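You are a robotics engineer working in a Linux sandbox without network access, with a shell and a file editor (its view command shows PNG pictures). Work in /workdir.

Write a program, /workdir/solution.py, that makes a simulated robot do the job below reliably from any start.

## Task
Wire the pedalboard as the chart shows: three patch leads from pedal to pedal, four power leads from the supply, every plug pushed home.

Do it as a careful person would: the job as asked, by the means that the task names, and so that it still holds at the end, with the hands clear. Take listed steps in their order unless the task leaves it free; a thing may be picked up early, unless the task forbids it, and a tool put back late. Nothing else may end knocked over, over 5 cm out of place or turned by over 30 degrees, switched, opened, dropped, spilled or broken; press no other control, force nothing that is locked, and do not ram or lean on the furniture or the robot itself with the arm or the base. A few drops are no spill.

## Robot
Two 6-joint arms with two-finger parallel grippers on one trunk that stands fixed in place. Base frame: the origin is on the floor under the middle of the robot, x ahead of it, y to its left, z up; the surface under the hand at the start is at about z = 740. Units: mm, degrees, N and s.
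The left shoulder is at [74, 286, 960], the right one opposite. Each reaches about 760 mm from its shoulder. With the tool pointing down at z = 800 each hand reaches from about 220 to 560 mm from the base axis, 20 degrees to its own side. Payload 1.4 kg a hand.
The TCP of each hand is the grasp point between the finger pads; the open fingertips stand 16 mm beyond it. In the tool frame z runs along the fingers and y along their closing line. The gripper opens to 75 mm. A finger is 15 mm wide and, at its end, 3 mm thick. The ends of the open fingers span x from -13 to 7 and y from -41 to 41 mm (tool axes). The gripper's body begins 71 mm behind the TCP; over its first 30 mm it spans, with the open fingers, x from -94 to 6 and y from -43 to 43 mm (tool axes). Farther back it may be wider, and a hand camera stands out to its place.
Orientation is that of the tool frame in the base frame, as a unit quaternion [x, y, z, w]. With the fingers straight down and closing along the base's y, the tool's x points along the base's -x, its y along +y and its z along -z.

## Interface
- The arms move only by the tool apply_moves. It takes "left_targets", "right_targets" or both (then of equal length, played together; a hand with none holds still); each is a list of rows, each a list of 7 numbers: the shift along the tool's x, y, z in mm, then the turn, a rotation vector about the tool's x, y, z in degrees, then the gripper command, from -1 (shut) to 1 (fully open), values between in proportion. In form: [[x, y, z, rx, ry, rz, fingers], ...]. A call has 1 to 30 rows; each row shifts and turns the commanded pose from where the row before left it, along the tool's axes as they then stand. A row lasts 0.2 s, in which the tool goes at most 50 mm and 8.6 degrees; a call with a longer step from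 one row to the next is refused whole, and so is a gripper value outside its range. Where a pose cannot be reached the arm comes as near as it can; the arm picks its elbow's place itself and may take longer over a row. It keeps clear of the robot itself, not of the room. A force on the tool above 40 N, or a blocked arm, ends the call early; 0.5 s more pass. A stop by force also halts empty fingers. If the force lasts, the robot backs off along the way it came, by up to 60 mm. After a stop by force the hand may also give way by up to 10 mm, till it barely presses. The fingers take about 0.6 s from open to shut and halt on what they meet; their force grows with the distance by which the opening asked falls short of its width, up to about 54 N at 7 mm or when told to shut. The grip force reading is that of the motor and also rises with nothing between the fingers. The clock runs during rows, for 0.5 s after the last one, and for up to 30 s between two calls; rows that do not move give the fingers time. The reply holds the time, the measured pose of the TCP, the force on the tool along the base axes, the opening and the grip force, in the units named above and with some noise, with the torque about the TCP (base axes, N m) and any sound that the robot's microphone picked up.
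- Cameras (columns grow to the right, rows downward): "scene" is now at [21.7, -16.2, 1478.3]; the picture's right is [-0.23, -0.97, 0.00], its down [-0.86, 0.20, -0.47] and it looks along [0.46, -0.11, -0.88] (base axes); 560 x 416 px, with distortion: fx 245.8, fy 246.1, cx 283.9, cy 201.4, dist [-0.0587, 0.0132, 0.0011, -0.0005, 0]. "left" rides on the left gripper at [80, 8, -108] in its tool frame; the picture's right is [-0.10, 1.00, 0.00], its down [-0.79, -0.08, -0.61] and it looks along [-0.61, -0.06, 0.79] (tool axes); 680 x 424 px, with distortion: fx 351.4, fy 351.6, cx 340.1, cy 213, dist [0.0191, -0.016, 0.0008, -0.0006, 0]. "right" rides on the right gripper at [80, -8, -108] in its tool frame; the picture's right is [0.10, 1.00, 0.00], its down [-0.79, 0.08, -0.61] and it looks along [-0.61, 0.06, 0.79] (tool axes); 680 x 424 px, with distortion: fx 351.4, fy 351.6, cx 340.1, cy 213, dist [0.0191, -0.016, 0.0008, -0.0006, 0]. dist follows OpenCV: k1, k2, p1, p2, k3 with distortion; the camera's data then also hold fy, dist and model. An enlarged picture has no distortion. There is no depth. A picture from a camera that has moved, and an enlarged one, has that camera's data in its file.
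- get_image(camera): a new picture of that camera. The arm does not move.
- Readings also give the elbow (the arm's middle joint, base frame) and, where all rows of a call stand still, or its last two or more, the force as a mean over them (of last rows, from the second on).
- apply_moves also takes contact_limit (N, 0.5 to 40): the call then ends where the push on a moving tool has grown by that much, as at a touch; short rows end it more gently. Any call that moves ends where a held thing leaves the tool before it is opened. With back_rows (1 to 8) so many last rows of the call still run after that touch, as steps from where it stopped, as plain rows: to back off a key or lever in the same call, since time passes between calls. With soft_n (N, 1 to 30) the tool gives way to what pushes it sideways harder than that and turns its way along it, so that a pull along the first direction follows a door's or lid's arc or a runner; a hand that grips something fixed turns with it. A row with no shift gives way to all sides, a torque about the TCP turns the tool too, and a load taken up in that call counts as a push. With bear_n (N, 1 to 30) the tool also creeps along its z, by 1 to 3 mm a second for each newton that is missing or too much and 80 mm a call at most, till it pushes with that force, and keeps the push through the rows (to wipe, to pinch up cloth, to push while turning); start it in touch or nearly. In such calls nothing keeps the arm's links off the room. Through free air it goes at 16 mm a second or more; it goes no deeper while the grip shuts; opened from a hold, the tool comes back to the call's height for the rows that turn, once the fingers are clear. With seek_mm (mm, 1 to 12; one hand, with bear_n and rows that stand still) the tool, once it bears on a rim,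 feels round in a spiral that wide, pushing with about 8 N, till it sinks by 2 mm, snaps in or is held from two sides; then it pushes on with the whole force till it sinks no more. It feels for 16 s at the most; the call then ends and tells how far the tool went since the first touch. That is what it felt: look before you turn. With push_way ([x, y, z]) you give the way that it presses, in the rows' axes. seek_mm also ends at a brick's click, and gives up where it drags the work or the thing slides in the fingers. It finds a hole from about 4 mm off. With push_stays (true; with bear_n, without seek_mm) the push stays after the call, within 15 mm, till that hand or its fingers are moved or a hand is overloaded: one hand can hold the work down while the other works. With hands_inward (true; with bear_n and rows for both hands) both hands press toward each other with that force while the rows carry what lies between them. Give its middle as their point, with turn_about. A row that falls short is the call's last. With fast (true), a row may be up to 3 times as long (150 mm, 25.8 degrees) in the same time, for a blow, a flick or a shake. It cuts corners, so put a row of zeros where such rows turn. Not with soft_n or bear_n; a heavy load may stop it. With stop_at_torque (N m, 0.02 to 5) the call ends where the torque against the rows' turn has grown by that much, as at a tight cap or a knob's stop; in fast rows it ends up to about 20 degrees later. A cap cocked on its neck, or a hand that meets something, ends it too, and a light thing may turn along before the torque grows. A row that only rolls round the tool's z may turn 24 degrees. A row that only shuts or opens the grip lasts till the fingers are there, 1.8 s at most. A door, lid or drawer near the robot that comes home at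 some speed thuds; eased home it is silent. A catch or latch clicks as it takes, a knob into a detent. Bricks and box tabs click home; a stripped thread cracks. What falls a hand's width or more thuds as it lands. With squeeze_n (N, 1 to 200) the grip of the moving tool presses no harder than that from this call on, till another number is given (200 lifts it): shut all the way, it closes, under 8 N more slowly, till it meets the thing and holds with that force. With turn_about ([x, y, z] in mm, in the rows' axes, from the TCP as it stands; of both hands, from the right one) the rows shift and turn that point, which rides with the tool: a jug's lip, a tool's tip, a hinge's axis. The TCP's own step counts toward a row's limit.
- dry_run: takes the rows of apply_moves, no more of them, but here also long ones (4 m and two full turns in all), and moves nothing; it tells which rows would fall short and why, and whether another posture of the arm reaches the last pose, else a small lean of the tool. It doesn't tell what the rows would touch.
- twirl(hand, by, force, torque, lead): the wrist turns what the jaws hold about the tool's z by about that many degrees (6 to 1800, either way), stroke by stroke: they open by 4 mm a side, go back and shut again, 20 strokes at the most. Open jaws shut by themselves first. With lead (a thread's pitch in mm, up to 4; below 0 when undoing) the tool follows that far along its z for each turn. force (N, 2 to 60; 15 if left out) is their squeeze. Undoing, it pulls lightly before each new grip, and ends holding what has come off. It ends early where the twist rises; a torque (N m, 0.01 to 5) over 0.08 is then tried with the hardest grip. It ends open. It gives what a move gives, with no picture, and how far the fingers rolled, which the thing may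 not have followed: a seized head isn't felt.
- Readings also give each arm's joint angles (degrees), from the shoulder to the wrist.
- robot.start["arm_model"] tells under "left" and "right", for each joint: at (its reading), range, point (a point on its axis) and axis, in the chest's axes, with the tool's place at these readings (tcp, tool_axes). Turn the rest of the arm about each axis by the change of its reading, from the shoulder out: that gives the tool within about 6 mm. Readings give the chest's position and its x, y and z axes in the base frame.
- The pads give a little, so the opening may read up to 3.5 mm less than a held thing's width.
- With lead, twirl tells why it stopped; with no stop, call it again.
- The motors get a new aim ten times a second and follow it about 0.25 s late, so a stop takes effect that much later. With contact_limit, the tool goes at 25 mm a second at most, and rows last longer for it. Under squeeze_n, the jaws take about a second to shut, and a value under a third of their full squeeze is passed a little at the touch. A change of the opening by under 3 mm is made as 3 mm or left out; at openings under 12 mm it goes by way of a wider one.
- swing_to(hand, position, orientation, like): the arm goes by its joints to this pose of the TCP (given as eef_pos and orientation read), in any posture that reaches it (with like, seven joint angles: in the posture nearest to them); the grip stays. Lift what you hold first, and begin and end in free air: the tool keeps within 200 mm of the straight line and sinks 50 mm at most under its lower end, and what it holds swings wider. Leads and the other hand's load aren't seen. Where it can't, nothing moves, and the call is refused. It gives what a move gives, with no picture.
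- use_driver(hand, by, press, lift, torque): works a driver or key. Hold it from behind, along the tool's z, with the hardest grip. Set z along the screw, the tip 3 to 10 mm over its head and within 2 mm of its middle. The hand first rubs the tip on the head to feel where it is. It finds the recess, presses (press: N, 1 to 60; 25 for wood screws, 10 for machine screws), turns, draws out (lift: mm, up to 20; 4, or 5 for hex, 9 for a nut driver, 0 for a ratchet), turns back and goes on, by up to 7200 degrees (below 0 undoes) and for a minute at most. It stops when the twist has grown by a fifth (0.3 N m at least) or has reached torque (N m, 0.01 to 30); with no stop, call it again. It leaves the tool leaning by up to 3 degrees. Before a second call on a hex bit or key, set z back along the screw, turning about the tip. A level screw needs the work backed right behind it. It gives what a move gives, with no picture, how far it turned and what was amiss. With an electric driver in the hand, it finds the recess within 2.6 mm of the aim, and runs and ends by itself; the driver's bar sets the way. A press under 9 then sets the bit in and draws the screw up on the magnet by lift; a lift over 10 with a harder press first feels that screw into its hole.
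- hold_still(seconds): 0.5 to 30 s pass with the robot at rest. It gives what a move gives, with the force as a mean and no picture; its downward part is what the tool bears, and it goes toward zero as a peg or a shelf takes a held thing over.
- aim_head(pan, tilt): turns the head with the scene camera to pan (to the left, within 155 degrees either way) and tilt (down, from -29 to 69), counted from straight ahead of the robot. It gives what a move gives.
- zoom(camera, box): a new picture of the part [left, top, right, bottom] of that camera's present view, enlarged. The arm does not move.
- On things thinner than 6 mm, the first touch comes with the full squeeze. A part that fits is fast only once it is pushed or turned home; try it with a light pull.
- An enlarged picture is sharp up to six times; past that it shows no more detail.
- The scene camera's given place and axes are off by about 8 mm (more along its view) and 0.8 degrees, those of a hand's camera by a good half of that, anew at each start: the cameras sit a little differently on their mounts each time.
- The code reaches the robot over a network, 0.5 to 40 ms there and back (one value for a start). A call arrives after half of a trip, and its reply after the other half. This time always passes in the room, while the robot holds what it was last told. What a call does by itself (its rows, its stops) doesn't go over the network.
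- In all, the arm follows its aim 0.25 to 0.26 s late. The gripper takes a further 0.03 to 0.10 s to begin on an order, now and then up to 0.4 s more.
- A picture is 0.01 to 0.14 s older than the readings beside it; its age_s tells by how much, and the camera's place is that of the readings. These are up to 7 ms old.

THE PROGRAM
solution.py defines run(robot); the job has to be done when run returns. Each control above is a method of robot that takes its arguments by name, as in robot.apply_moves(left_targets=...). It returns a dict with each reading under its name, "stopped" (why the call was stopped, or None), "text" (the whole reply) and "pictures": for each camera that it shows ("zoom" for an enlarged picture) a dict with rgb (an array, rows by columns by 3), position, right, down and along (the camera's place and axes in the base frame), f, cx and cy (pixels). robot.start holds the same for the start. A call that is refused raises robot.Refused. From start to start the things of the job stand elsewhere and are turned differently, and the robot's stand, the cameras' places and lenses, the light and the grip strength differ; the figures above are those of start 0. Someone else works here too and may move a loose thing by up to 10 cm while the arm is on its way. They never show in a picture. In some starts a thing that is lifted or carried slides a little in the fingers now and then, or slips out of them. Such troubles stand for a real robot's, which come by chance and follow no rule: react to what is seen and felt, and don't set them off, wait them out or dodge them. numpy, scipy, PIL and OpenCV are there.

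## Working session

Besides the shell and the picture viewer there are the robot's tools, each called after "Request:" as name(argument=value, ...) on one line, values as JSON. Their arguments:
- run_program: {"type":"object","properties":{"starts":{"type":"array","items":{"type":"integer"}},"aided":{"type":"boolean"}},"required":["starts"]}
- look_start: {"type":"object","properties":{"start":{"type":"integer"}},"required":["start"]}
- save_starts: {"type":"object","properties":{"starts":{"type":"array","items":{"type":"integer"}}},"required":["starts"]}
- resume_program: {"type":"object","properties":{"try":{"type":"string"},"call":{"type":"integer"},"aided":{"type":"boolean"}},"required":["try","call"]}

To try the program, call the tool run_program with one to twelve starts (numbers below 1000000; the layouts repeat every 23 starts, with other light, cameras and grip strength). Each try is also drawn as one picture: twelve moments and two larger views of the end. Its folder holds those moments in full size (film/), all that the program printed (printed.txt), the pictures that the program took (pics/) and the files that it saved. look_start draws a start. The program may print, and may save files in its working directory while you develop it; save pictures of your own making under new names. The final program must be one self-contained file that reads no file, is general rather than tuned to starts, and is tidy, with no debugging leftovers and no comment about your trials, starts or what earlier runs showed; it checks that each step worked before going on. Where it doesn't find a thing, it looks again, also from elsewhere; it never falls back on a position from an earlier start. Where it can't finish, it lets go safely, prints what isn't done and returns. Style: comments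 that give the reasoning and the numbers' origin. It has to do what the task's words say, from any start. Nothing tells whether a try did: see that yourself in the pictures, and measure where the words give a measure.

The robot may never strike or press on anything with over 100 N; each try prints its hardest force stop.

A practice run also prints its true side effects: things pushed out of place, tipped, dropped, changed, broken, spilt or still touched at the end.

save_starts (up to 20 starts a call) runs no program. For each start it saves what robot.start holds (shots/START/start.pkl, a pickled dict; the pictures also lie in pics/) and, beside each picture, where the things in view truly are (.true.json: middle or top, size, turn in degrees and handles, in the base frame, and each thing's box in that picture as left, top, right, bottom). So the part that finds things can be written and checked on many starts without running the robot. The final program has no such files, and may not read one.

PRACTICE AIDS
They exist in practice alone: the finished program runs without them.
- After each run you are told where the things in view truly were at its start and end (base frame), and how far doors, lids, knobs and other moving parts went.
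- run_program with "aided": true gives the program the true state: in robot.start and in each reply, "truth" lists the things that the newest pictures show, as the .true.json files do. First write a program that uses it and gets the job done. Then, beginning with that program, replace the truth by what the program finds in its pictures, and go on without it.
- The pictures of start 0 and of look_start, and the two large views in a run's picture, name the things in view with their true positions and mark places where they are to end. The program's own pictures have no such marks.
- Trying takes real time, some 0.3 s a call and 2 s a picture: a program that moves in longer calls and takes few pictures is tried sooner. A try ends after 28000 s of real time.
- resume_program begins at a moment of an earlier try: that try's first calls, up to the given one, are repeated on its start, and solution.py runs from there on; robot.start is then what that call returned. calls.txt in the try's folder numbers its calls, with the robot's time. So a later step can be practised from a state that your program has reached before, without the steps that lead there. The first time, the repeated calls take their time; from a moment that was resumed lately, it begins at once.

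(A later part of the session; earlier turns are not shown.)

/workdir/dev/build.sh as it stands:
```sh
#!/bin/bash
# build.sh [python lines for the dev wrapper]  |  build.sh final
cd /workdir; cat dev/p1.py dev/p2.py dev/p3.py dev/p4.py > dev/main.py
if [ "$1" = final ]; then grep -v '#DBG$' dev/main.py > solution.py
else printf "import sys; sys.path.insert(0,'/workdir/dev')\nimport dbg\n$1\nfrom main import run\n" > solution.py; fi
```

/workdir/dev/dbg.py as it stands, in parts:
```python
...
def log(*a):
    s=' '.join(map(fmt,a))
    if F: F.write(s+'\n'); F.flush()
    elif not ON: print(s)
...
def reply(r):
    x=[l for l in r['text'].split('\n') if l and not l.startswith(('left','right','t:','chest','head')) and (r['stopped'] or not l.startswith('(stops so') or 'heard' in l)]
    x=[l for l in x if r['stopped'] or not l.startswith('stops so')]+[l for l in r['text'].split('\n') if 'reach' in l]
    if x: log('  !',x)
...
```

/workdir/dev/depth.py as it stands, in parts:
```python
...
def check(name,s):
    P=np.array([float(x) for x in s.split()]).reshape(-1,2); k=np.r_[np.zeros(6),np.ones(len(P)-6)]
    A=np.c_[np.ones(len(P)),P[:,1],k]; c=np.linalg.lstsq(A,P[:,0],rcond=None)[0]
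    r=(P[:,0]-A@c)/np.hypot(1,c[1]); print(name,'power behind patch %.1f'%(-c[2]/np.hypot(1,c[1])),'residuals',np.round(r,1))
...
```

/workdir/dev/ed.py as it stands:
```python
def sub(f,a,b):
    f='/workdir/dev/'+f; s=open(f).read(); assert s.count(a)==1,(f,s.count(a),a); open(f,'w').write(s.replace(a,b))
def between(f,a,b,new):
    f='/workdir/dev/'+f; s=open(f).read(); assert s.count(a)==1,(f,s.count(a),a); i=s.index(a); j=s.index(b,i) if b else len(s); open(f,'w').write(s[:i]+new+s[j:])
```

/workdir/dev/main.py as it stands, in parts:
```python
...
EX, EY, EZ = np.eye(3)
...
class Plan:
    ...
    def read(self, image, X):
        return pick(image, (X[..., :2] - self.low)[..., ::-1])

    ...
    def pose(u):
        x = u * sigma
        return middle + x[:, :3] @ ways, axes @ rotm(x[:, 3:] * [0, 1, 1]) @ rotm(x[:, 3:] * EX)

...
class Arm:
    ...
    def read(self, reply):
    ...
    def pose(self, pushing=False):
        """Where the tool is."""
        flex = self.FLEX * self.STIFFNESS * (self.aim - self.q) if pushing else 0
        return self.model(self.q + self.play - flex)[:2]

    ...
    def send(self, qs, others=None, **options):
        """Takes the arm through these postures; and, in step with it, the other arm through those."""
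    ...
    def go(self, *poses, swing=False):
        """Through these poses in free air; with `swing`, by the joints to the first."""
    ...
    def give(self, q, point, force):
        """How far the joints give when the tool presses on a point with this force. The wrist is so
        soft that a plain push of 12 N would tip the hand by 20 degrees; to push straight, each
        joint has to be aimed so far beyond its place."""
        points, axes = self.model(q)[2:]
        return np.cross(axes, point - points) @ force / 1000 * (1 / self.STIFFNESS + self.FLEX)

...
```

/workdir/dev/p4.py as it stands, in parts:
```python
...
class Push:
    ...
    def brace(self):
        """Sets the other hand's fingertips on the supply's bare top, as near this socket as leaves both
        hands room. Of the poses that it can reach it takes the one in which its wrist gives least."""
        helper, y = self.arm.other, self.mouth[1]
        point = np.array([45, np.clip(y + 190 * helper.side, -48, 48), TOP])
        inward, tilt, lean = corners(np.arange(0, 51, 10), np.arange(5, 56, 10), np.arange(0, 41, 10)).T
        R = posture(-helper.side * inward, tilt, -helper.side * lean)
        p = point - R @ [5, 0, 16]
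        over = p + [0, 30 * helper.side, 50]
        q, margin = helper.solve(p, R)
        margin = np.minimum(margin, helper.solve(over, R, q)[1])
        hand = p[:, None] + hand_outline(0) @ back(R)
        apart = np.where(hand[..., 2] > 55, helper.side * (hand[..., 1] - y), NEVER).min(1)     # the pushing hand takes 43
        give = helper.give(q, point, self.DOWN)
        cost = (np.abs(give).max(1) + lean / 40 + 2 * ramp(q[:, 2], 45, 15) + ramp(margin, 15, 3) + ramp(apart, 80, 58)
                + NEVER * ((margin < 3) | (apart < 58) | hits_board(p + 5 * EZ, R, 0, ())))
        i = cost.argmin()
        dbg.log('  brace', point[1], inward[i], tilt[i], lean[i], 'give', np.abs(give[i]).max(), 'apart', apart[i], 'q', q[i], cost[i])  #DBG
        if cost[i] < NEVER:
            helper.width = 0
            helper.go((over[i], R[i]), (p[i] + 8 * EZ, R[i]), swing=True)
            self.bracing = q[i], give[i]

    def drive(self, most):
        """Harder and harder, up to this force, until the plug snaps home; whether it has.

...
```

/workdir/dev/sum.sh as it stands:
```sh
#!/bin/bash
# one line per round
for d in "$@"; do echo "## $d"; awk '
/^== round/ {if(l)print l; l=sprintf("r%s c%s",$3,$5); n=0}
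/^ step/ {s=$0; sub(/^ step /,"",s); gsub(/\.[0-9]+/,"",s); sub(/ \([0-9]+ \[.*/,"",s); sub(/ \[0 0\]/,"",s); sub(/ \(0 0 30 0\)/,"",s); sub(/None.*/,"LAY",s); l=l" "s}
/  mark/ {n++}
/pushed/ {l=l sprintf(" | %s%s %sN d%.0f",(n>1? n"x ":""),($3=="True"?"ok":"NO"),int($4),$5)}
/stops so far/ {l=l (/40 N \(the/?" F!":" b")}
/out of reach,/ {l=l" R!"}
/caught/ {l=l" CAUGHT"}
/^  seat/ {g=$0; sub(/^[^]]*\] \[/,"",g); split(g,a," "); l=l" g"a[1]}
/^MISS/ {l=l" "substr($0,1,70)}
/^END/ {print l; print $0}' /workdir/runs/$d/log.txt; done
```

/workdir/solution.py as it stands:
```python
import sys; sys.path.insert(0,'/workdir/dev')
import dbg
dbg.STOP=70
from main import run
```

```bash
cd /workdir/dev && python - <<'E'
from depth import check
D={340:'502 202 504 158 518 -178 520 -222 516 -116 507 96 502 35 494 232 510 -147 505 -25',
333:'502 128 509 84 564 -247 571 -291 519 23 554 -186 490 157 522 -38 552 -218 532 -97',
324:'399 154 398 109 394 -226 394 -271 398 47 395 -164 392 184 390 -13 387 -195 389 -73',
338:'412 193 416 149 447 -185 451 -229 422 87 442 -123 420 26 402 223 426 -34 437 -155',
334:'413 -23 410 -67 432 312 435 357 429 251 416 39 418 190 429 388 414 130 407 8',
322:'497 96 500 52 517 -283 519 -327 503 -10 514 -221 498 -71 489 127 494 21 500 -101',
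323:'458 215 462 171 498 -207 494 -163 468 110 488 -101 448 245 466 49 484 -133 472 -11',
325:'503 255 499 211 466 -123 462 -167 493 150 473 -61 499 286 480 90 462 -92 474 30',
326:'491 203 493 158 508 -177 510 -221 496 96 506 -115 483 233 491 35 494 -24 500 -146',
327:'523 250 521 205 503 -130 501 -174 518 143 507 -68 517 281 507 83 498 -99 504 23',
328:'469 207 473 163 505 -171 509 -215 479 101 499 -109 478 40 459 237 495 -141 483 -20',
363:'502 202 504 158 519 -178 521 -222 516 -116 507 96 493 232 502 35 510 -147 505 -25'}
for n,s in D.items(): check(n,s)
E
./sum.sh 058_start334 058_start322 058_start323 058_start327 | cut -c1-170
```

```text
340 power behind patch 7.0 residuals [-0.2 -0.1 -0.3 -0.1  0.4  0.3 -0.3  0.   0.   0.2]
333 power behind patch 7.0 residuals [ 0.2 -0.1  0.1 -0.2 -0.2  0.2  0.1 -0.2  0.   0.1]
324 power behind patch 7.3 residuals [ 0.  -0.4 -0.3  0.3  0.4 -0.  -0.1  0.4 -0.4  0.1]
338 power behind patch 7.3 residuals [-0.1 -0.2 -0.2 -0.3  0.1  0.6 -0.2  0.1  0.2 -0. ]
334 power behind patch 7.5 residuals [ 0.3 -0.1 -0.3  0.1  0.3 -0.3  0.4 -0.2 -0.1 -0. ]
322 power behind patch 7.5 residuals [-0.6  0.2  0.1 -0.1  0.   0.3 -0.6  0.5  0.1 -0.1]
323 power behind patch 7.3 residuals [ 0.1 -0.1 -0.1  0.1  0.1 -0.   0.2 -0.4  0.3 -0.1]
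325 power behind patch 7.2 residuals [-0.2  0.1 -0.4 -0.1  0.   0.6  0.   0.1 -0.1 -0. ]
326 power behind patch 7.1 residuals [-0.1 -0.1 -0.2 -0.2  0.1  0.6  0.4 -0.5 -0.2  0.3]
327 power behind patch 7.4 residuals [-0.2  0.2 -0.5 -0.2  0.4  0.3 -0.3 -0.1  0.4  0. ]
328 power behind patch 7.1 residuals [ 0.1 -0.1  0.1 -0.1 -0.   0.   0.3  0.   0.1 -0.4]
363 power behind patch 7.5 residuals [-0.   0.  -0.   0.  -0.2  0.2 -0.2  0.  -0.1  0.3]
## 058_start334
r1 c27 13 blue [-198 -109] -85 left (0 -15 30 0) DELAY IN | NO 12N d22 g-10.5
r2 c72 g-10.5 | ok 18N d32 g0.0
r3 c96 0 blue [-197 134] 92 left PHASE OUT  | ok 15N d35 g0.4
r4 c138 12 orange [-150 58] -80 left [-5 8] REVERB IN | ok 10N d32 g0.1
r5 c181 2 orange [-186 -166] 155 right (0 -15 30 0) DELAY OUT  | ok 10N d31 g0.5
r6 c227 17 orange [-140 -108] 82 left (-16 0 20 2) PHASE IN | ok 10N d33 g-0.1
r7 c272 8 orange [-186 126] -153 left (180 0 -20 0) LAY
r8 c295 0 orange [-152 269] 121 left DRIVE OUT  | 2x ok 10N d33 g-0.0
r9 c355 6 black [-124 259] 95 left supply 1 | ok 10N d12 g0.4
r10 c405 0 black [-151 203] 54 left DRIVE 9V  MISS out of the left arm's reach
r11 c419 3 black [-151 203] 55 left DRIVE 9V  MISS out of the left arm's reach
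r12 c430 10 black [-147 206] 54 left TUG 45 (0 0 0 0) LAY
r13 c448 0 black [-156 265] 94 left DRIVE 9V  | ok 15N d13 g0.2
r14 c489 6 black [-51 0] 90 right REVERB 9V | ok 10N d12 g0.1
r15 c540 1 black [-160 -85] 63 right (8 0 30 0) supply 4  | ok 18N d13 g0.0
r16 c583 8 white [-78 291] 89 left PHASE 9V | ok 10N d9 g0.2
r17 c633 0 white [-174 33] -112 left supply 2  | ok 18N d14 g-0.3
r18 c679 10 white [-81 -318] -85 right (16 0 30 0) DELAY 9V | ok 13N d10 g-0.1
r19 c734 3 white [-132 -24] 78 right [-0 -30] supply 3  | ok 10N d14 g-0.0
r20 c776 g0.5 g0.2 g0.3 g0.1 g0.3 g0.2 g-0.1 g0.2 g0.2 g0.7 g-0.1 g0.2 g0.1 g0.1
r21 c810
END calls 810 t 1178.30 real 2137.51 cpu 121.46
## 058_start322
r1 c27 11 orange [-178 299] 74 left (0 0 20 0) DRIVE OUT | ok 10N d32 g-0.2
r2 c70 1 orange [-186 171] -156 left (0 0 20 0) PHASE IN  F! | ok 13N d32 g0.3
r3 c120 10 blue [-234 -29] -90 right (16 0 20 0) DELAY IN | ok 18N d32 g0.0
r4 c167 2 blue [-225 129] 112 right PHASE OUT  | ok 12N d33 g0.0
r5 c214 11 orange [-216 -221] -96 right REVERB IN | ok 10N d32 g-0.5
r6 c258 8 orange [-186 -164] 150 right (180 0 30 0) LAY
r7 c278 1 orange [-153 -116] 122 right (-8 0 20 0) DELAY OUT  | ok 15N d33 g0.1
r8 c327 2 black [-124 -110] -91 right REVERB 9V | ok 13N d11 g0.5
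r9 c380 3 black [-172 -90] 73 right supply 4  | ok 10N d11 g0.2
r10 c419 5 white [-56 28] -95 right (16 0 30 0) DELAY 9V | ok 13N d9 g-0.3
r11 c465 0 white [-160 -34] 99 right supply 3  | ok 18N d12 g0.3
r12 c510 7 black [-168 59] -98 left DRIVE 9V | ok 10N d10 g0.4
r13 c563 1 black [-187 89] -79 left supply 1  | ok 18N d13 MISS out of the left arm's reach
r14 c607 g-0.1
r15 c613 17 white [-85 -292] -92 right supply 2 | ok 10N d9 g0.1
r16 c658 5 white [-197 82] 130 right PHASE 9V  | NO 12N d7 g-3.4
r17 c697 g-3.2 | ok 13N d10 g0.1
r18 c719 g-1.4 g0.3 g0.2 g0.2 g0.2 g0.4 g0.2 g-0.0 g0.1 g0.2 g0.3 g0.1 g0.0 g-0.2
r19 c753 g0.0
r20 c759
END calls 759 t 1126.70 real 2047.23 cpu 102.43
## 058_start323
r1 c27 15 blue [-271 -185] -95 right (0 -15 20 0) DELAY IN | ok 10N d33 g-0.2
r2 c76 2 blue [-226 113] 100 right PHASE OUT  | NO 12N d24 g-9.7
r3 c124 g-9.7 | ok 13N d30 g0.1
r4 c149 10 orange [-151 327] 81 left DRIVE OUT F! | ok 13N d32 g0.6
r5 c196 2 orange [-187 176] -158 left (16 0 20 0) PHASE IN  | ok 13N d33 g0.2
r6 c243 14 orange [-156 7] 76 right REVERB IN | ok 10N d30 g-0.2
r7 c290 8 orange [-190 -240] -168 right (180 0 20 0) LAY
r8 c311 1 orange [-163 -126] 131 right (0 0 20 2) DELAY OUT  | ok 10N d31 g-0.0
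r9 c356 4 black [-90 -248] -96 right supply 4 | ok 13N d10 g0.1
r10 c406 0 black [-150 -206] -63 right REVERB 9V  | ok 10N d11 g0.7
r11 c444 4 white [-134 -61] 89 right DELAY 9V | ok 10N d9 g0.1
r12 c491 0 white [-166 -42] 103 right supply 3  | ok 13N d11 g0.0
r13 c531 7 black [-71 319] 82 left DRIVE 9V | ok 15N d11 g-0.3
r14 c588 0 black [-184 73] -84 left supply 1  | ok 18N d12 g-0.1
r15 c631 8 white [-23 333] 75 left (0 15 30 0) PHASE 9V | ok 15N d11 g-0.9
r16 c682 g-0.7 | NO 15N d10 g-0.3
r17 c704 0 white [-181 43] -109 left supply 2  | ok 10N d11 g0.5
r18 c745 g0.1 g0.3 g0.1 g0.1 g0.2 g-0.1 g0.4 g-0.3 g0.2 g-0.1 g0.1 g0.3 g0.1 g0.1
r19 c779
END calls 779 t 1143.90 real 2061.82 cpu 94.62
## 058_start327
r1 c27 11 blue [-249 99] 90 left (-16 0 20 0) PHASE OUT | ok 10N d32 g0.1
r2 c69 3 blue [-238 -103] -115 left (0 0 30 2) DELAY IN  | ok 12N d35 g-0.1
r3 c115 9 orange [-200 -308] -90 right (0 0 20 0) REVERB IN | ok 10N d32 g-0.2
r4 c161 0 orange [-181 -156] 148 right (0 0 20 0) DELAY OUT  | ok 15N d33 g-0.1
r5 c209 10 orange [-216 266] 93 left DRIVE OUT | ok 10N d32 g0.0
r6 c253 14 orange [-184 164] -151 left (180 0 30 0) LAY
r7 c274 2 orange [-146 112] -122 left (0 0 20 2) PHASE IN  | ok 15N d33 g0.1
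r8 c322 5 white [-147 -152] 115 right DELAY 9V | ok 15N d11 g0.1
r9 c375 0 white [-183 -67] 115 right supply 3  | ok 15N d13 g-0.5
r10 c417 6 white [-98 298] 94 left PHASE 9V F! b | ok 18N d10 g-0.2
r11 c474 1 white [-155 103] -70 left supply 2  | NO 28N d8 g-5.8
r12 c525 g-5.8 | ok 10N d11 g0.0
r13 c545 7 black [-92 -336] -89 right REVERB 9V | ok 10N d10 g0.2
r14 c598 1 black [-187 -148] 71 right supply 4  | ok 15N d14 g-0.2
r15 c645 9 black [-159 172] 95 left (-8 0 30 0) [10 0] DRIVE 9V | ok 10N d12 g0.1
r16 c698 0 black [-184 88] -78 left supply 1  | NO 23N d11 g-2.5
r17 c745 g-2.2 | ok 10N d9 g-1.2
r18 c766 g-0.8 | NO 15N d11 g-0.2
r19 c788 g0.2 g0.3 g0.1 g0.1 g-0.2 g0.3 g0.0 g0.0 g-0.1 g0.2 g0.2 g0.1 g-0.5 g0.3
r20 c822
END calls 822 t 1235.70 real 2271.05 cpu 96.61
```

View /workdir/runs/058_start340/film.png

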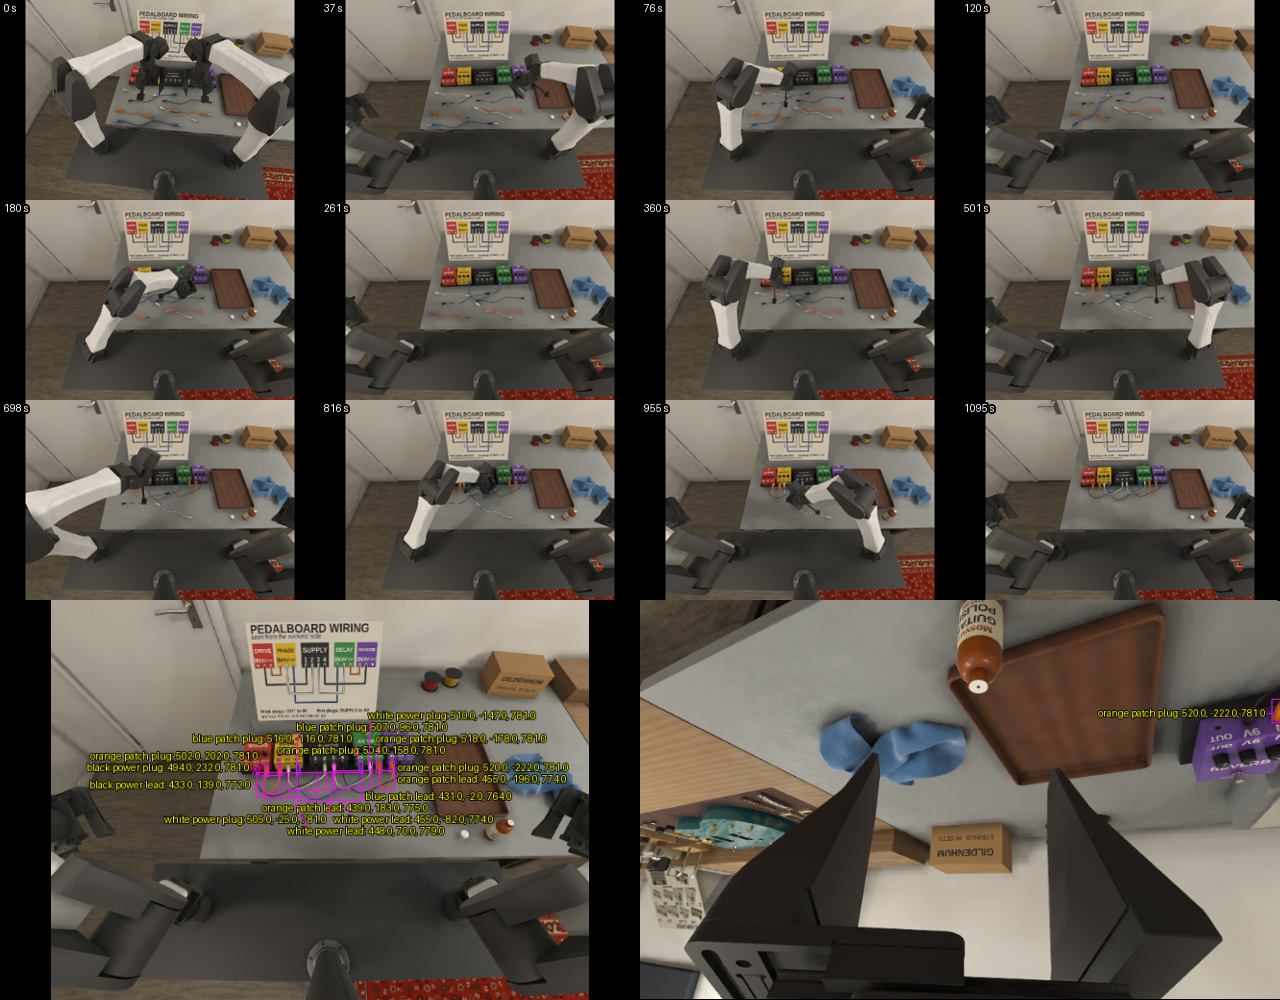

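```bash
cd /workdir/runs; for s in 322 323 327; do echo "#### $s"; grep -n -B9 -A5 -m1 "40 N (the" 058_start$s/log.txt | cut -c1-330; done
```

```text
#### 322
105-     step -4 [-3.9 -2.0 2.1]
106-     step -2.50 [-2.5 -0.4 0.3]
107-     step -1 [-3.0 0.4 -3.3]
108-  mark 99
109-    F 1.50 [3.4 -1.0 0.6] [-0.2 -0.7 0.1]
110-    F 1.50 [5.0 -0.3 -0.8] [0.1 0.2 -0.2]
111-    F 4.50 [11.6 -0.5 -0.9] [-0.5 -0.2 0.2]
112-    F 7.50 [19.5 -0.4 -1.3] [-0.1 -0.5 0.3]
113-  brace -21.64 0.00 15.00 0.00 give 0.41 apart 147.00 q [17.1 62.4 45.8 57.2 91.1 15.6] 0.41
114:  ! (stops so far: 1, the hardest at 40 N stopped in row 2 (right hand): the force on the tool passed its limit at 40 N (the readings are from after the stop); the commanded pose is now the measured one)
115-    F 10.50 [20.7 0.1 -0.7] [0.4 -0.4 0.1] [-2.3 -3.8 2.9]
116-    F 13.00 [24.5 -0.4 -0.9] [0.1 0.1 -0.1] [-2.5 -2.9 1.8]
117-    F 13.00 [27.7 -0.4 -0.7] [0.7 0.0 -0.1] [-2.6 -2.7 1.8]
118-    F 13.00 [30.8 -0.0 -0.9] [0.1 0.5 -0.1] [-2.7 -2.6 1.4]
119-  ! (heard: snap)
#### 323
195-     step -2.50 [-2.9 -0.1 -0.4]
196-     step -1 [-1.2 -0.8 -0.3]
197-  mark 177
198-    F 1.50 [7.1 0.3 -0.3] [-0.1 -0.2 0.2]
199-    F 1.50 [12.4 1.0 -0.8] [-0.3 0.4 -0.0]
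200-    F 1.50 [13.4 1.5 -1.0] [-0.1 1.1 -0.1]
201-    F 4.50 [18.3 1.3 -0.7] [-0.0 0.5 -0.1]
202-    F 7.50 [20.9 1.2 -0.7] [0.0 0.5 -0.0]
203-  brace 22.14 50.00 25.00 0.00 give 0.63 apart 131.42 q [34.0 63.3 45.0 46.7 79.7 -21.7] 0.63
204:  ! (stops so far: 1, the hardest at 40 N stopped in row 2 (right hand): the force on the tool passed its limit at 40 N (the readings are from after the stop); the commanded pose is now the measured one)
205-    F 10.50 [21.0 1.2 -1.0] [0.1 0.8 0.0] [-4.6 -4.7 2.2]
206-  ! (heard: snap)
207-    F 13.00 [30.2 1.4 -0.2] [0.1 -0.3 0.1] [-4.3 -4.1 2.1]
208-    F 13.00 [31.6 1.4 -0.8] [0.4 1.0 0.0] [-3.5 -2.9 2.2]
209-    F 1.50 [31.6 1.1 -0.9] [0.3 1.0 -0.0] [-0.7 -1.3 2.2]
#### 327
510-     settle [0.5 -0.6 0.2] [0.0 -0.1 -0.1]
511-     step -4 [-3.6 0.2 -0.4]
512-     step -2.50 [-3.6 0.2 -0.4]
513-     step -1 [-0.4 0.1 0.7]
514-  mark 452
515-    F 1.50 [1.8 0.5 0.9] [0.4 0.4 -0.5]
516-    F 4.50 [2.5 1.0 1.1] [0.5 0.6 -0.4]
517-    F 7.50 [4.0 1.3 1.2] [0.4 0.8 -0.6]
518-  brace -48.00 20.00 25.00 0.00 give 0.63 apart 131.35 q [32.0 62.8 45.5 45.0 97.9 16.6] 0.63
519:  ! (stops so far: 1, the hardest at 40 N stopped in row 2 (right hand): the force on the tool passed its limit at 40 N (the readings are from after the stop); the commanded pose is now the measured one)
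520-    F 10.50 [4.2 0.9 0.9] [0.3 0.8 -0.6] [-6.0 -4.8 1.5]
521-    F 13.00 [6.1 2.0 -0.3] [0.6 0.8 -0.2] [-3.8 -3.2 2.3]
522-    F 15.50 [6.8 2.2 -0.6] [0.8 1.1 -0.2] [-3.2 -2.1 1.3]
523-    F 18.00 [7.6 2.1 -0.7] [0.9 1.3 -0.3] [-3.2 -2.2 1.0]
524-  ! (heard: snap stops so far: 2, the hardest at 40 N stopped in row 8 (left hand): the arm was blocked; the commanded pose is now the measured one)
```

```bash
cd /workdir/runs; grep -n -B14 -m2 "^MISS" 058_start334/log.txt | cut -c1-220; echo ......; grep -n -B10 -A8 -m1 "^MISS" 058_start322/log.txt | cut -c1-220; echo; for d in 053_* 054_* 055_* 058_*; do grep -h -B1 "40 N (the" $d/log.txt | grep -v '^--' | cut -c1-110 | paste - - | sed "s/^/$d /" | cut -c1-220; done | grep -v blocked | head -30
```

```text
462- lead black None 13 (([-35.0 -304.0] -87 1.02) ([-52.0 1.0] 90 1.01))
463-   <d051>
464- step 0.76 black [-151.0 203.4] 54.99 left (0.00 0.00 30.00 0.00) [0.0 0.0] DRIVE 9V 
465-  look left 6 [-0.2 -0.3 0.3] [-0.0 -0.1 -0.0] res [-0.2 -0.3 0.2] 1
466-  near (([0.4 1.7] -1.67 1.07))
467-   <d052>
468-   <d053>
469-  hover [-5.8 0.4 4.7] z 4.73 (-0.00 1.25) [1.5 1.2 -1.3] 1.58
470-   <d054>
471-  hover [-0.4 -0.1 0.2] z 0.21 (-0.00 -4.87) [-5.8 -4.8 -0.8] 1.36
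472-   <d055>
473-  hover [2.4 0.4 2.4] z 5.50 (18.00 33.65) [4.8 15.6 -3.3] 1.55
474-   <d056>
475-  hover [7.3 1.0 0.2] z 5.13 (34.00 36.28) [12.1 2.2 -1.0] 1.71
476:MISS out of the left arm's reach
--
482- lead black None 14 (([-52.0 1.0] 90 1.01) ([-35.0 -303.0] -87 1.00))
483-   <d057>
484- step 3.76 black [-151.0 203.2] 55.01 left (0.00 0.00 30.00 0.00) [0.0 0.0] DRIVE 9V 
485-  look left 6 [-0.1 0.0 0.3] [0.0 -0.1 0.0] res [-0.1 0.0 0.3] 1
486-  near (([0.3 1.5] -2.22 1.04))
487-   <d058>
488-   <d059>
489-  hover [-5.2 0.3 4.3] z 4.29 (-0.00 1.29) [1.8 1.3 -1.3] 1.60
490-   <d060>
491-  hover [0.5 0.1 0.1] z 0.07 (-0.00 -0.39) [-1.5 -0.4 -1.4] 1.35
492-   <d061>
493-  hover [7.1 0.2 1.0] z 2.71 (18.00 33.12) [-2.7 15.3 -3.3] 1.60
494-   <d062>
495-  hover [11.1 0.3 0.4] z 3.13 (34.00 33.67) [-1.3 -0.2 -3.7] 1.60
496:MISS out of the left arm's reach
......
682-    F 7.50 [5.5 -1.3 0.8] [0.4 0.9 -0.5]
683-  brace -48.00 0.00 15.00 20.00 give 0.47 apart 77.32 q [7.2 56.2 60.3 45.9 69.4 11.6] 1.09
684-    F 10.50 [7.7 -1.3 -1.3] [0.2 0.4 -0.2] [-5.3 -1.9 1.7]
685-    F 13.00 [8.8 -1.3 -0.5] [0.0 0.5 -0.3] [-5.1 -1.6 1.3]
686-    F 15.50 [10.0 -1.3 -0.8] [0.4 0.4 -0.3] [-4.6 -2.1 1.7]
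687-  ! (heard: snap)
688-    F 18.00 [12.4 -0.9 -1.4] [0.5 0.5 -0.4] [-3.1 -1.8 1.7]
689-    F 18.00 [12.5 -1.1 0.0] [0.9 0.7 -0.8] [-2.6 -1.3 1.4]
690-    F 1.50 [12.7 -0.1 -0.3] [0.7 0.2 -0.4] [-1.3 -1.3 2.0]
691-  pushed 44.71 True 18.00 12.68
692:MISS out of the left arm's reach
693-== round 14 call 607 t 925.50 real 1665.90
694-slid ([0.7 -0.1 0.0] 0.04)
695-  look left 19 [-0.9 -0.5 -0.3] [0.1 0.1 -0.0] res [-0.5 -0.5 -0.1] 7
696-  target [0.8 0.5 0.4]
697-   <d091>
698-  seat supply 1 [0.2 -0.2 -0.8] [-0.1 0.1 0.0] [1.8 -2.3 1.3] 2.22
699-== round 15 call 613 t 937.90 real 1676.77
700-slid ([0.7 -0.1 0.0] 0.04)

053_start207   brace 48.00 50.00 25.00 0.00 give 0.63 apart 136.68 q [22.4 57.2 56.8 43.8 74.7 -26.3] 0.63	  ! (stops so far: 3, the hardest at 40 N stopped in row 3 (right hand): the force on the tool passed its limi
053_start208   brace -48.00 0.00 15.00 20.00 give 0.56 apart 76.73 q [22.2 56.7 59.3 42.1 74.7 19.6] 1.21	  ! (stops so far: 1, the hardest at 40 N stopped in row 3 (right hand): the force on the tool passed its limi
053_start211   brace 20.06 0.00 25.00 0.00 give 0.56 apart 147.00 q [33.7 63.1 44.7 48.5 105.8 30.7] 0.58	  ! (stops so far: 1, the hardest at 40 N stopped in row 2 (left hand): the force on the tool passed its limit
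053_start212   brace 48.00 50.00 25.00 0.00 give 0.62 apart 126.68 q [22.6 55.0 60.1 40.1 78.3 -28.4] 0.62	  ! (stops so far: 1, the hardest at 40 N stopped in row 3 (left hand): the force on the tool passed its limit
053_start212   brace -48.00 20.00 25.00 0.00 give 0.63 apart 131.33 q [32.0 62.4 46.0 44.7 97.9 16.3] 0.63	  ! (stops so far: 2, the hardest at 40 N stopped in row 3 (right hand): the force on the tool passed its limi
053_start218   brace 48.00 50.00 35.00 0.00 give 0.83 apart 150.89 q [25.7 56.3 60.9 29.9 72.6 -30.8] 0.83	  ! (stops so far: 1, the hardest at 40 N stopped in row 2 (right hand): the force on the tool passed its limi
054_start222   brace 22.18 10.00 25.00 0.00 give 0.60 apart 140.64 q [28.2 63.0 45.2 46.3 98.8 23.3] 0.60	  ! (stops so far: 1, the hardest at 40 N stopped in row 2 (left hand): the force on the tool passed its limit
054_start223   down [-0.6 -1.8 -1.8] (-0.70 4.50 3.80)	  ! (stops so far: 1, the hardest at 40 N stopped in row 1 (left hand): the force on the tool passed its limit
054_start223 MISS stopped in row 1 (left hand): the force on the tool passed its limit at 40 N (the readings are from after	  brace -48.00 50.00 5.00 0.00 give 0.35 apart 100.66 q [31.8 60.0 49.4 62.6 88.0 -23.0] 0.35
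054_start223   ! (stops so far: 2, the hardest at 40 N stopped in row 3 (right hand): the force on the tool passed its limi	
054_start225   brace -48.00 0.00 15.00 20.00 give 0.56 apart 78.13 q [19.9 62.6 48.1 47.2 75.8 21.5] 1.14	  ! (stops so far: 1, the hardest at 40 N stopped in row 2 (right hand): the force on the tool passed its limi
054_start228   brace 48.00 0.00 35.00 0.00 give 0.83 apart 141.88 q [29.8 61.7 51.0 36.2 107.8 24.7] 0.83	  ! (stops so far: 1, the hardest at 40 N stopped in row 2 (left hand): the force on the tool passed its limit
055_start301   brace 48.00 10.00 15.00 0.00 give 0.35 apart 132.76 q [37.8 51.8 65.5 48.1 93.3 29.6] 0.35	  ! (stops so far: 1, the hardest at 40 N stopped in row 2 (left hand): the force on the tool passed its limit
055_start308   brace 48.00 40.00 15.00 0.00 give 0.41 apart 115.13 q [16.0 62.3 45.5 57.5 84.6 -22.3] 0.41	  ! (stops so far: 1, the hardest at 40 N stopped in row 3 (left hand): the force on the tool passed its limit
055_start311   down [0.2 -1.2 -0.4] (-1.70 -1.80 7.80)	  ! (stops so far: 1, the hardest at 40 N stopped in row 1 (left hand): the force on the tool passed its limit
055_start311 MISS stopped in row 1 (left hand): the force on the tool passed its limit at 40 N (the readings are from after	
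055_start315   brace -22.31 0.00 15.00 0.00 give 0.38 apart 147.00 q [33.1 50.7 66.7 45.7 97.2 28.2] 0.38	  ! (stops so far: 1, the hardest at 40 N stopped in row 2 (right hand): the force on the tool passed its limi
055_start321   brace 48.00 20.00 15.00 0.00 give 0.41 apart 124.69 q [23.5 63.4 43.8 59.6 90.8 -5.8] 0.49	  ! (stops so far: 1, the hardest at 40 N stopped in row 3 (left hand): the force on the tool passed its limit
058_start322   brace -21.64 0.00 15.00 0.00 give 0.41 apart 147.00 q [17.1 62.4 45.8 57.2 91.1 15.6] 0.41	  ! (stops so far: 1, the hardest at 40 N stopped in row 2 (right hand): the force on the tool passed its limi
058_start323   brace 22.14 50.00 25.00 0.00 give 0.63 apart 131.42 q [34.0 63.3 45.0 46.7 79.7 -21.7] 0.63	  ! (stops so far: 1, the hardest at 40 N stopped in row 2 (right hand): the force on the tool passed its limi
058_start327   brace -48.00 20.00 25.00 0.00 give 0.63 apart 131.35 q [32.0 62.8 45.5 45.0 97.9 16.6] 0.63	  ! (stops so far: 1, the hardest at 40 N stopped in row 2 (right hand): the force on the tool passed its limi
```

```bash
cd /workdir/dev && python - <<'E'
from ed import sub
sub('p4.py',"""            helper.go((over[i], R[i]), (p[i] + 8 * EZ, R[i]), swing=True)
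            self.bracing = q[i], give[i]
""","""            helper.go((over[i], R[i]), (p[i] + 8 * EZ, R[i]), swing=True)
            helper.send(list(np.linspace(helper.aim, q[i] + 3 * give[i], 9)[1:]))     # about 1 mm a row, so as not to knock
            dbg.log('  touch', helper.pose()[0] - p[i], helper.reply[helper.name + '_force'])  #DBG
            self.bracing = q[i], give[i]
""")
E
./build.sh "dbg.STOP=1\ndbg.RESUME='/workdir/runs/058_start322/ck070.pkl'"; cat ../solution.py; ls ../runs/058_start322/ck070.pkl ../runs/058_start323/ck149.pkl ../runs/058_start327/ck417.pkl
```

```text
import sys; sys.path.insert(0,'/workdir/dev')
import dbg
dbg.STOP=1
dbg.RESUME='/workdir/runs/058_start322/ck070.pkl'
from main import run
../runs/058_start322/ck070.pkl
../runs/058_start323/ck149.pkl
../runs/058_start327/ck417.pkl
```

Request:
resume_program(try="058_start322", call=70)

```text
start 322: the program ran to its end; ended at 195 s after 53 calls; force stops 0; side effects: none; picture: runs/059_start322/film.png
truly, at the start (base frame, mm): orange patch lead middle [298.0, 83.0, 743.0]; orange patch plug middle [319.0, 184.0, 746.0], turned -54.0 degrees; orange patch plug middle [281.0, -19.0, 747.0], turned 136.0 degrees; orange patch lead middle [313.0, -253.0, 743.0]; orange patch plug middle [321.0, -151.0, 746.0], turned -164.0 degrees; orange patch plug middle [305.0, -356.0, 746.0], turned -164.0 degrees; blue patch lead middle [276.0, 11.0, 743.0]; blue patch plug middle [274.0, 193.0, 746.0], turned 168.0 degrees; blue patch plug middle [278.0, -166.0, 746.0], turned -165.0 degrees; black power lead middle [357.0, 87.0, 742.0]; black power plug middle [372.0, 238.0, 745.0], turned -176.0 degrees; black power plug middle [340.0, -64.0, 745.0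], turned -176.0 degrees; white power lead middle [441.0, -301.0, 742.0]; white power plug middle [442.0, -192.0, 745.0], turned -168.0 degrees; white power plug middle [440.0, -410.0, 745.0], turned -169.0 degrees; white power lead middle [459.0, 19.0, 742.0]
truly, at the end (base frame, mm): orange patch lead middle [434.0, 77.0, 775.0]; orange patch plug middle [497.0, 96.0, 781.0], turned 9.0 degrees; orange patch plug middle [500.0, 52.0, 781.0], turned -81.0 degrees; orange patch lead middle [313.0, -253.0, 743.0]; orange patch plug middle [321.0, -151.0, 746.0], turned -164.0 degrees; orange patch plug middle [305.0, -356.0, 746.0], turned -164.0 degrees; blue patch lead middle [275.0, 11.0, 743.0]; blue patch plug middle [274.0, 193.0, 746.0], turned -180.0 degrees; blue patch plug middle [278.0, -166.0, 746.0], turned -179.0 degrees; black power lead middle [357.0, 87.0, 742.0]; black power plug middle [372.0, 238.0, 745.0], turned -176.0 degrees; black power plug middle [340.0, -64.0, 745.0], turned -176.0 degrees; white power lead middle [441.0, -301.0, 742.0]; white power plug middle [442.0, -192.0, 745.0], turned -168.0 degrees; white power plug middle [440.0, -410.0, 745.0], turned -169.0 degrees; white power lead middle [459.0, 19.0, 742.0]
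Stopped: debug stop
Not done: PHASE OUT, DELAY IN, DELAY OUT, REVERB IN, DRIVE 9V, supply 1, PHASE 9V, supply 2, supply 3, DELAY 9V, supply 4, REVERB 9V
calls 123 real 261
```

```bash
cd /workdir/dev; grep -A8 "brace" ../runs/059_start322/log.txt | cut -c1-160; ./build.sh "dbg.STOP=1\ndbg.RESUME='/workdir/runs/058_start323/ck149.pkl'"
```

```text
  brace -21.77 40.00 15.00 0.00 give 0.41 apart 120.03 q [17.1 62.8 44.9 58.5 80.9 -23.1] 0.41
  touch [-3.6 -1.9 1.1] (-5.30 -1.90 3.30)
    F 10.50 [23.2 -1.0 -0.8] [1.0 -0.0 -0.4] [-2.6 -1.5 2.2]
    F 10.50 [23.8 -0.9 -0.6] [0.8 0.2 -0.3] [-2.7 -1.5 2.3]
    F 13.00 [27.6 -1.0 -0.6] [0.8 -0.4 -0.4] [-3.0 -1.5 1.2]
  ! (heard: snap)
    F 13.00 [33.4 -1.2 0.1] [0.8 -0.8 -0.4] [-2.2 -1.3 2.0]
    F 13.00 [33.5 -0.8 -0.8] [0.9 0.3 -0.6] [-2.4 -1.5 1.0]
    F 1.50 [33.3 -0.2 -1.0] [0.9 0.2 -0.6] [0.6 -0.6 2.8]
```

Request:
resume_program(try="058_start323", call=149)

```text
start 323: the program ran to its end; ended at 299 s after 49 calls; force stops 0; side effects: none; picture: runs/060_start323/film.png
truly, at the start (base frame, mm): orange patch lead middle [296.0, 222.0, 743.0]; orange patch plug middle [299.0, 325.0, 746.0], turned -161.0 degrees; orange patch plug middle [292.0, 119.0, 746.0], turned -161.0 degrees; orange patch lead middle [312.0, -94.0, 743.0]; orange patch plug middle [326.0, 8.0, 746.0], turned -167.0 degrees; orange patch plug middle [299.0, -197.0, 746.0], turned -167.0 degrees; blue patch lead middle [229.0, -35.0, 743.0]; blue patch plug middle [231.0, 144.0, 746.0], turned -163.0 degrees; blue patch plug middle [227.0, -215.0, 746.0], turned -162.0 degrees; black power lead middle [373.0, 163.0, 742.0]; black power plug middle [381.0, 314.0, 745.0], turned -173.0 degrees; black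 power plug middle [369.0, 10.0, 745.0], turned -172.0 degrees; white power lead middle [362.0, -176.0, 742.0]; white power plug middle [352.0, -68.0, 745.0], turned -161.0 degrees; white power plug middle [373.0, -285.0, 745.0], turned -163.0 degrees; white power lead middle [409.0, 225.0, 742.0]
truly, at the end (base frame, mm): orange patch lead middle [360.0, 197.0, 765.0]; orange patch plug middle [458.0, 215.0, 781.0], turned 31.0 degrees; orange patch plug middle [265.0, 159.0, 747.0], turned -173.0 degrees; orange patch lead middle [312.0, -94.0, 743.0]; orange patch plug middle [326.0, 8.0, 746.0], turned -167.0 degrees; orange patch plug middle [299.0, -197.0, 746.0], turned -167.0 degrees; blue patch lead middle [392.0, 6.0, 770.0]; blue patch plug middle [468.0, 110.0, 781.0], turned -75.0 degrees; blue patch plug middle [488.0, -101.0, 781.0], turned -94.0 degrees; black power lead middle [373.0, 163.0, 742.0]; black power plug middle [381.0, 314.0, 745.0], turned -173.0 degrees; black power plug middle [369.0, 10.0, 745.0], turned -172.0 degrees; white power lead middle [362.0, -176.0, 742.0]; white power plug middle [352.0, -68.0, 745.0], turned -161.0 degrees; white power plug middle [373.0, -285.0, 745.0], turned -163.0 degrees; white power lead middle [409.0, 225.0, 742.0]
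Stopped: debug stop
Not done: PHASE IN, DELAY OUT, REVERB IN, DRIVE 9V, supply 1, PHASE 9V, supply 2, supply 3, DELAY 9V, supply 4, REVERB 9V
calls 198 real 396
```

```bash
cd /workdir/dev; grep -A8 "brace" ../runs/060_start323/log.txt | cut -c1-160; ./build.sh "dbg.STOP=1\ndbg.RESUME='/workdir/runs/058_start327/ck417.pkl'"
```

```text
  brace 22.49 50.00 25.00 0.00 give 0.63 apart 131.42 q [34.0 63.4 44.9 46.7 79.7 -21.7] 0.64
  touch [-2.9 -4.7 1.4] (1.20 1.20 3.40)
    F 10.50 [27.0 1.0 -0.9] [0.9 -0.0 0.2] [-2.7 -4.8 1.4]
  ! (heard: snap)
    F 10.50 [30.8 1.1 -1.0] [1.2 0.1 0.2] [-2.6 -4.6 2.1]
    F 10.50 [31.6 0.9 -1.1] [0.8 1.1 0.0] [-2.2 -3.8 1.4]
    F 1.50 [31.8 0.9 -1.0] [0.5 0.4 0.0] [-0.2 -3.0 2.2]
  pushed 212.49 True 10.50 31.80
  look left 19 [-0.3 -0.6 -0.0] [-0.2 0.1 0.0] res [-0.2 -0.4 0.0] 4
```

Request:
resume_program(try="058_start327", call=417)

```text
start 327: the program ran to its end; ended at 737 s after 59 calls; force stops 0; side effects: none; picture: runs/061_start327/film.png
truly, at the start (base frame, mm): orange patch lead middle [316.0, 221.0, 743.0]; orange patch plug middle [312.0, 324.0, 746.0], turned -157.0 degrees; orange patch plug middle [320.0, 118.0, 746.0], turned -157.0 degrees; orange patch lead middle [305.0, -167.0, 743.0]; orange patch plug middle [314.0, -64.0, 746.0], turned -164.0 degrees; orange patch plug middle [297.0, -269.0, 746.0], turned -164.0 degrees; blue patch lead middle [265.0, -20.0, 743.0]; blue patch plug middle [271.0, 160.0, 746.0], turned -164.0 degrees; blue patch plug middle [260.0, -199.0, 746.0], turned -163.0 degrees; black power lead middle [395.0, 71.0, 742.0]; black power plug middle [354.0, 218.0, 745.0], turned -155.0 degrees; black power plug middle [435.0, -76.0, 745.0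], turned -155.0 degrees; white power lead middle [409.0, -201.0, 743.0]; white power plug middle [359.0, -105.0, 745.0], turned 17.0 degrees; white power plug middle [457.0, -296.0, 745.0], turned -136.0 degrees; white power lead middle [438.0, 231.0, 742.0]
truly, at the end (base frame, mm): orange patch lead middle [458.0, 237.0, 775.0]; orange patch plug middle [523.0, 250.0, 781.0], turned -29.0 degrees; orange patch plug middle [521.0, 205.0, 781.0], turned -95.0 degrees; orange patch lead middle [439.0, -141.0, 774.0]; orange patch plug middle [503.0, -130.0, 781.0], turned -91.0 degrees; orange patch plug middle [501.0, -174.0, 781.0], turned -165.0 degrees; blue patch lead middle [428.0, 52.0, 770.0]; blue patch plug middle [518.0, 143.0, 781.0], turned -66.0 degrees; blue patch plug middle [507.0, -68.0, 781.0], turned -117.0 degrees; black power lead middle [394.0, 71.0, 742.0]; black power plug middle [366.0, 218.0, 746.0], turned 6.0 degrees; black power plug middle [435.0, -75.0, 745.0], turned -164.0 degrees; white power lead middle [448.0, -29.0, 776.0]; white power plug middle [498.0, -99.0, 781.0], turned -28.0 degrees; white power plug middle [504.0, 23.0, 781.0], turned 86.0 degrees; white power lead middle [410.0, 191.0, 776.0]
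Stopped: debug stop
Not done: DRIVE 9V, supply 1, supply 2, supply 4, REVERB 9V
calls 476 real 1159
```

```bash
cd /workdir/dev; grep -A10 "brace" ../runs/061_start327/log.txt | cut -c1-160
```

```text
  brace -48.00 20.00 25.00 0.00 give 0.63 apart 130.71 q [32.0 62.8 45.5 45.0 97.9 16.6] 0.63
  touch [-2.8 -2.4 -0.1] (2.30 1.10 5.40)
    F 10.50 [4.5 1.9 0.4] [0.4 0.4 0.4] [-2.9 -2.6 0.3]
    F 13.00 [4.9 2.2 -0.3] [0.3 0.1 0.4] [-3.0 -2.4 1.0]
    F 15.50 [4.8 2.0 -0.7] [0.2 0.9 0.3] [-3.2 -3.0 0.4]
    F 18.00 [5.7 3.3 -0.4] [0.5 0.6 0.6] [-3.7 -2.9 0.0]
  ! (heard: snap)
    F 20.50 [9.5 3.6 2.0] [0.7 -0.2 0.6] [-4.6 -3.1 0.9]
    F 18 [9.2 2.4 1.4] [0.7 1.0 0.4] [-4.5 -3.6 0.5]
    F 1.50 [9.6 1.9 1.5] [0.3 -0.1 0.3] [-4.0 -2.9 0.8]
  pushed 136.93 True 18 9.58
```

```bash
cd /workdir/dev && for f in p1 p2 p3 p4; do cp $f.py $f.062; done; ./build.sh final && python lint.py; cd /workdir; python -c "import ast;ast.parse(open('solution.py').read())" && wc solution.py; grep -nE "dbg|DBG|open\(|pickle|/workdir|truth" solution.py; grep -niE "#.*\b(trial|tried|start [0-9]|layout|run [0-9]|earlier run)" solution.py; awk '{ if (length($0)>136) print FILENAME": "FNR": "length($0)}' solution.py; grep -n "import" solution.py; cp solution.py dev/final_062.py; md5sum solution.py; python -c "
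for s in range(400,424): print(s, s%23, end='; ')"
```

```text
unused def run
undefined []
1868 lines; longest 136 ; over 140: 0
  1867  14560 106562 solution.py
12:from collections import namedtuple
13:import copy
15:import cv2
16:import numpy as np
17:from PIL import Image, ImageDraw, ImageFont
18:from scipy.spatial.transform import Rotation
b7eca2d6bf35a2948f8f627b4dc1e694  solution.py
400 9; 401 10; 402 11; 403 12; 404 13; 405 14; 406 15; 407 16; 408 17; 409 18; 410 19; 411 20; 412 21; 413 22; 414 0; 415 1; 416 2; 417 3; 418 4; 419 5; 420 6; 421 7; 422 8; 423 9; 
```

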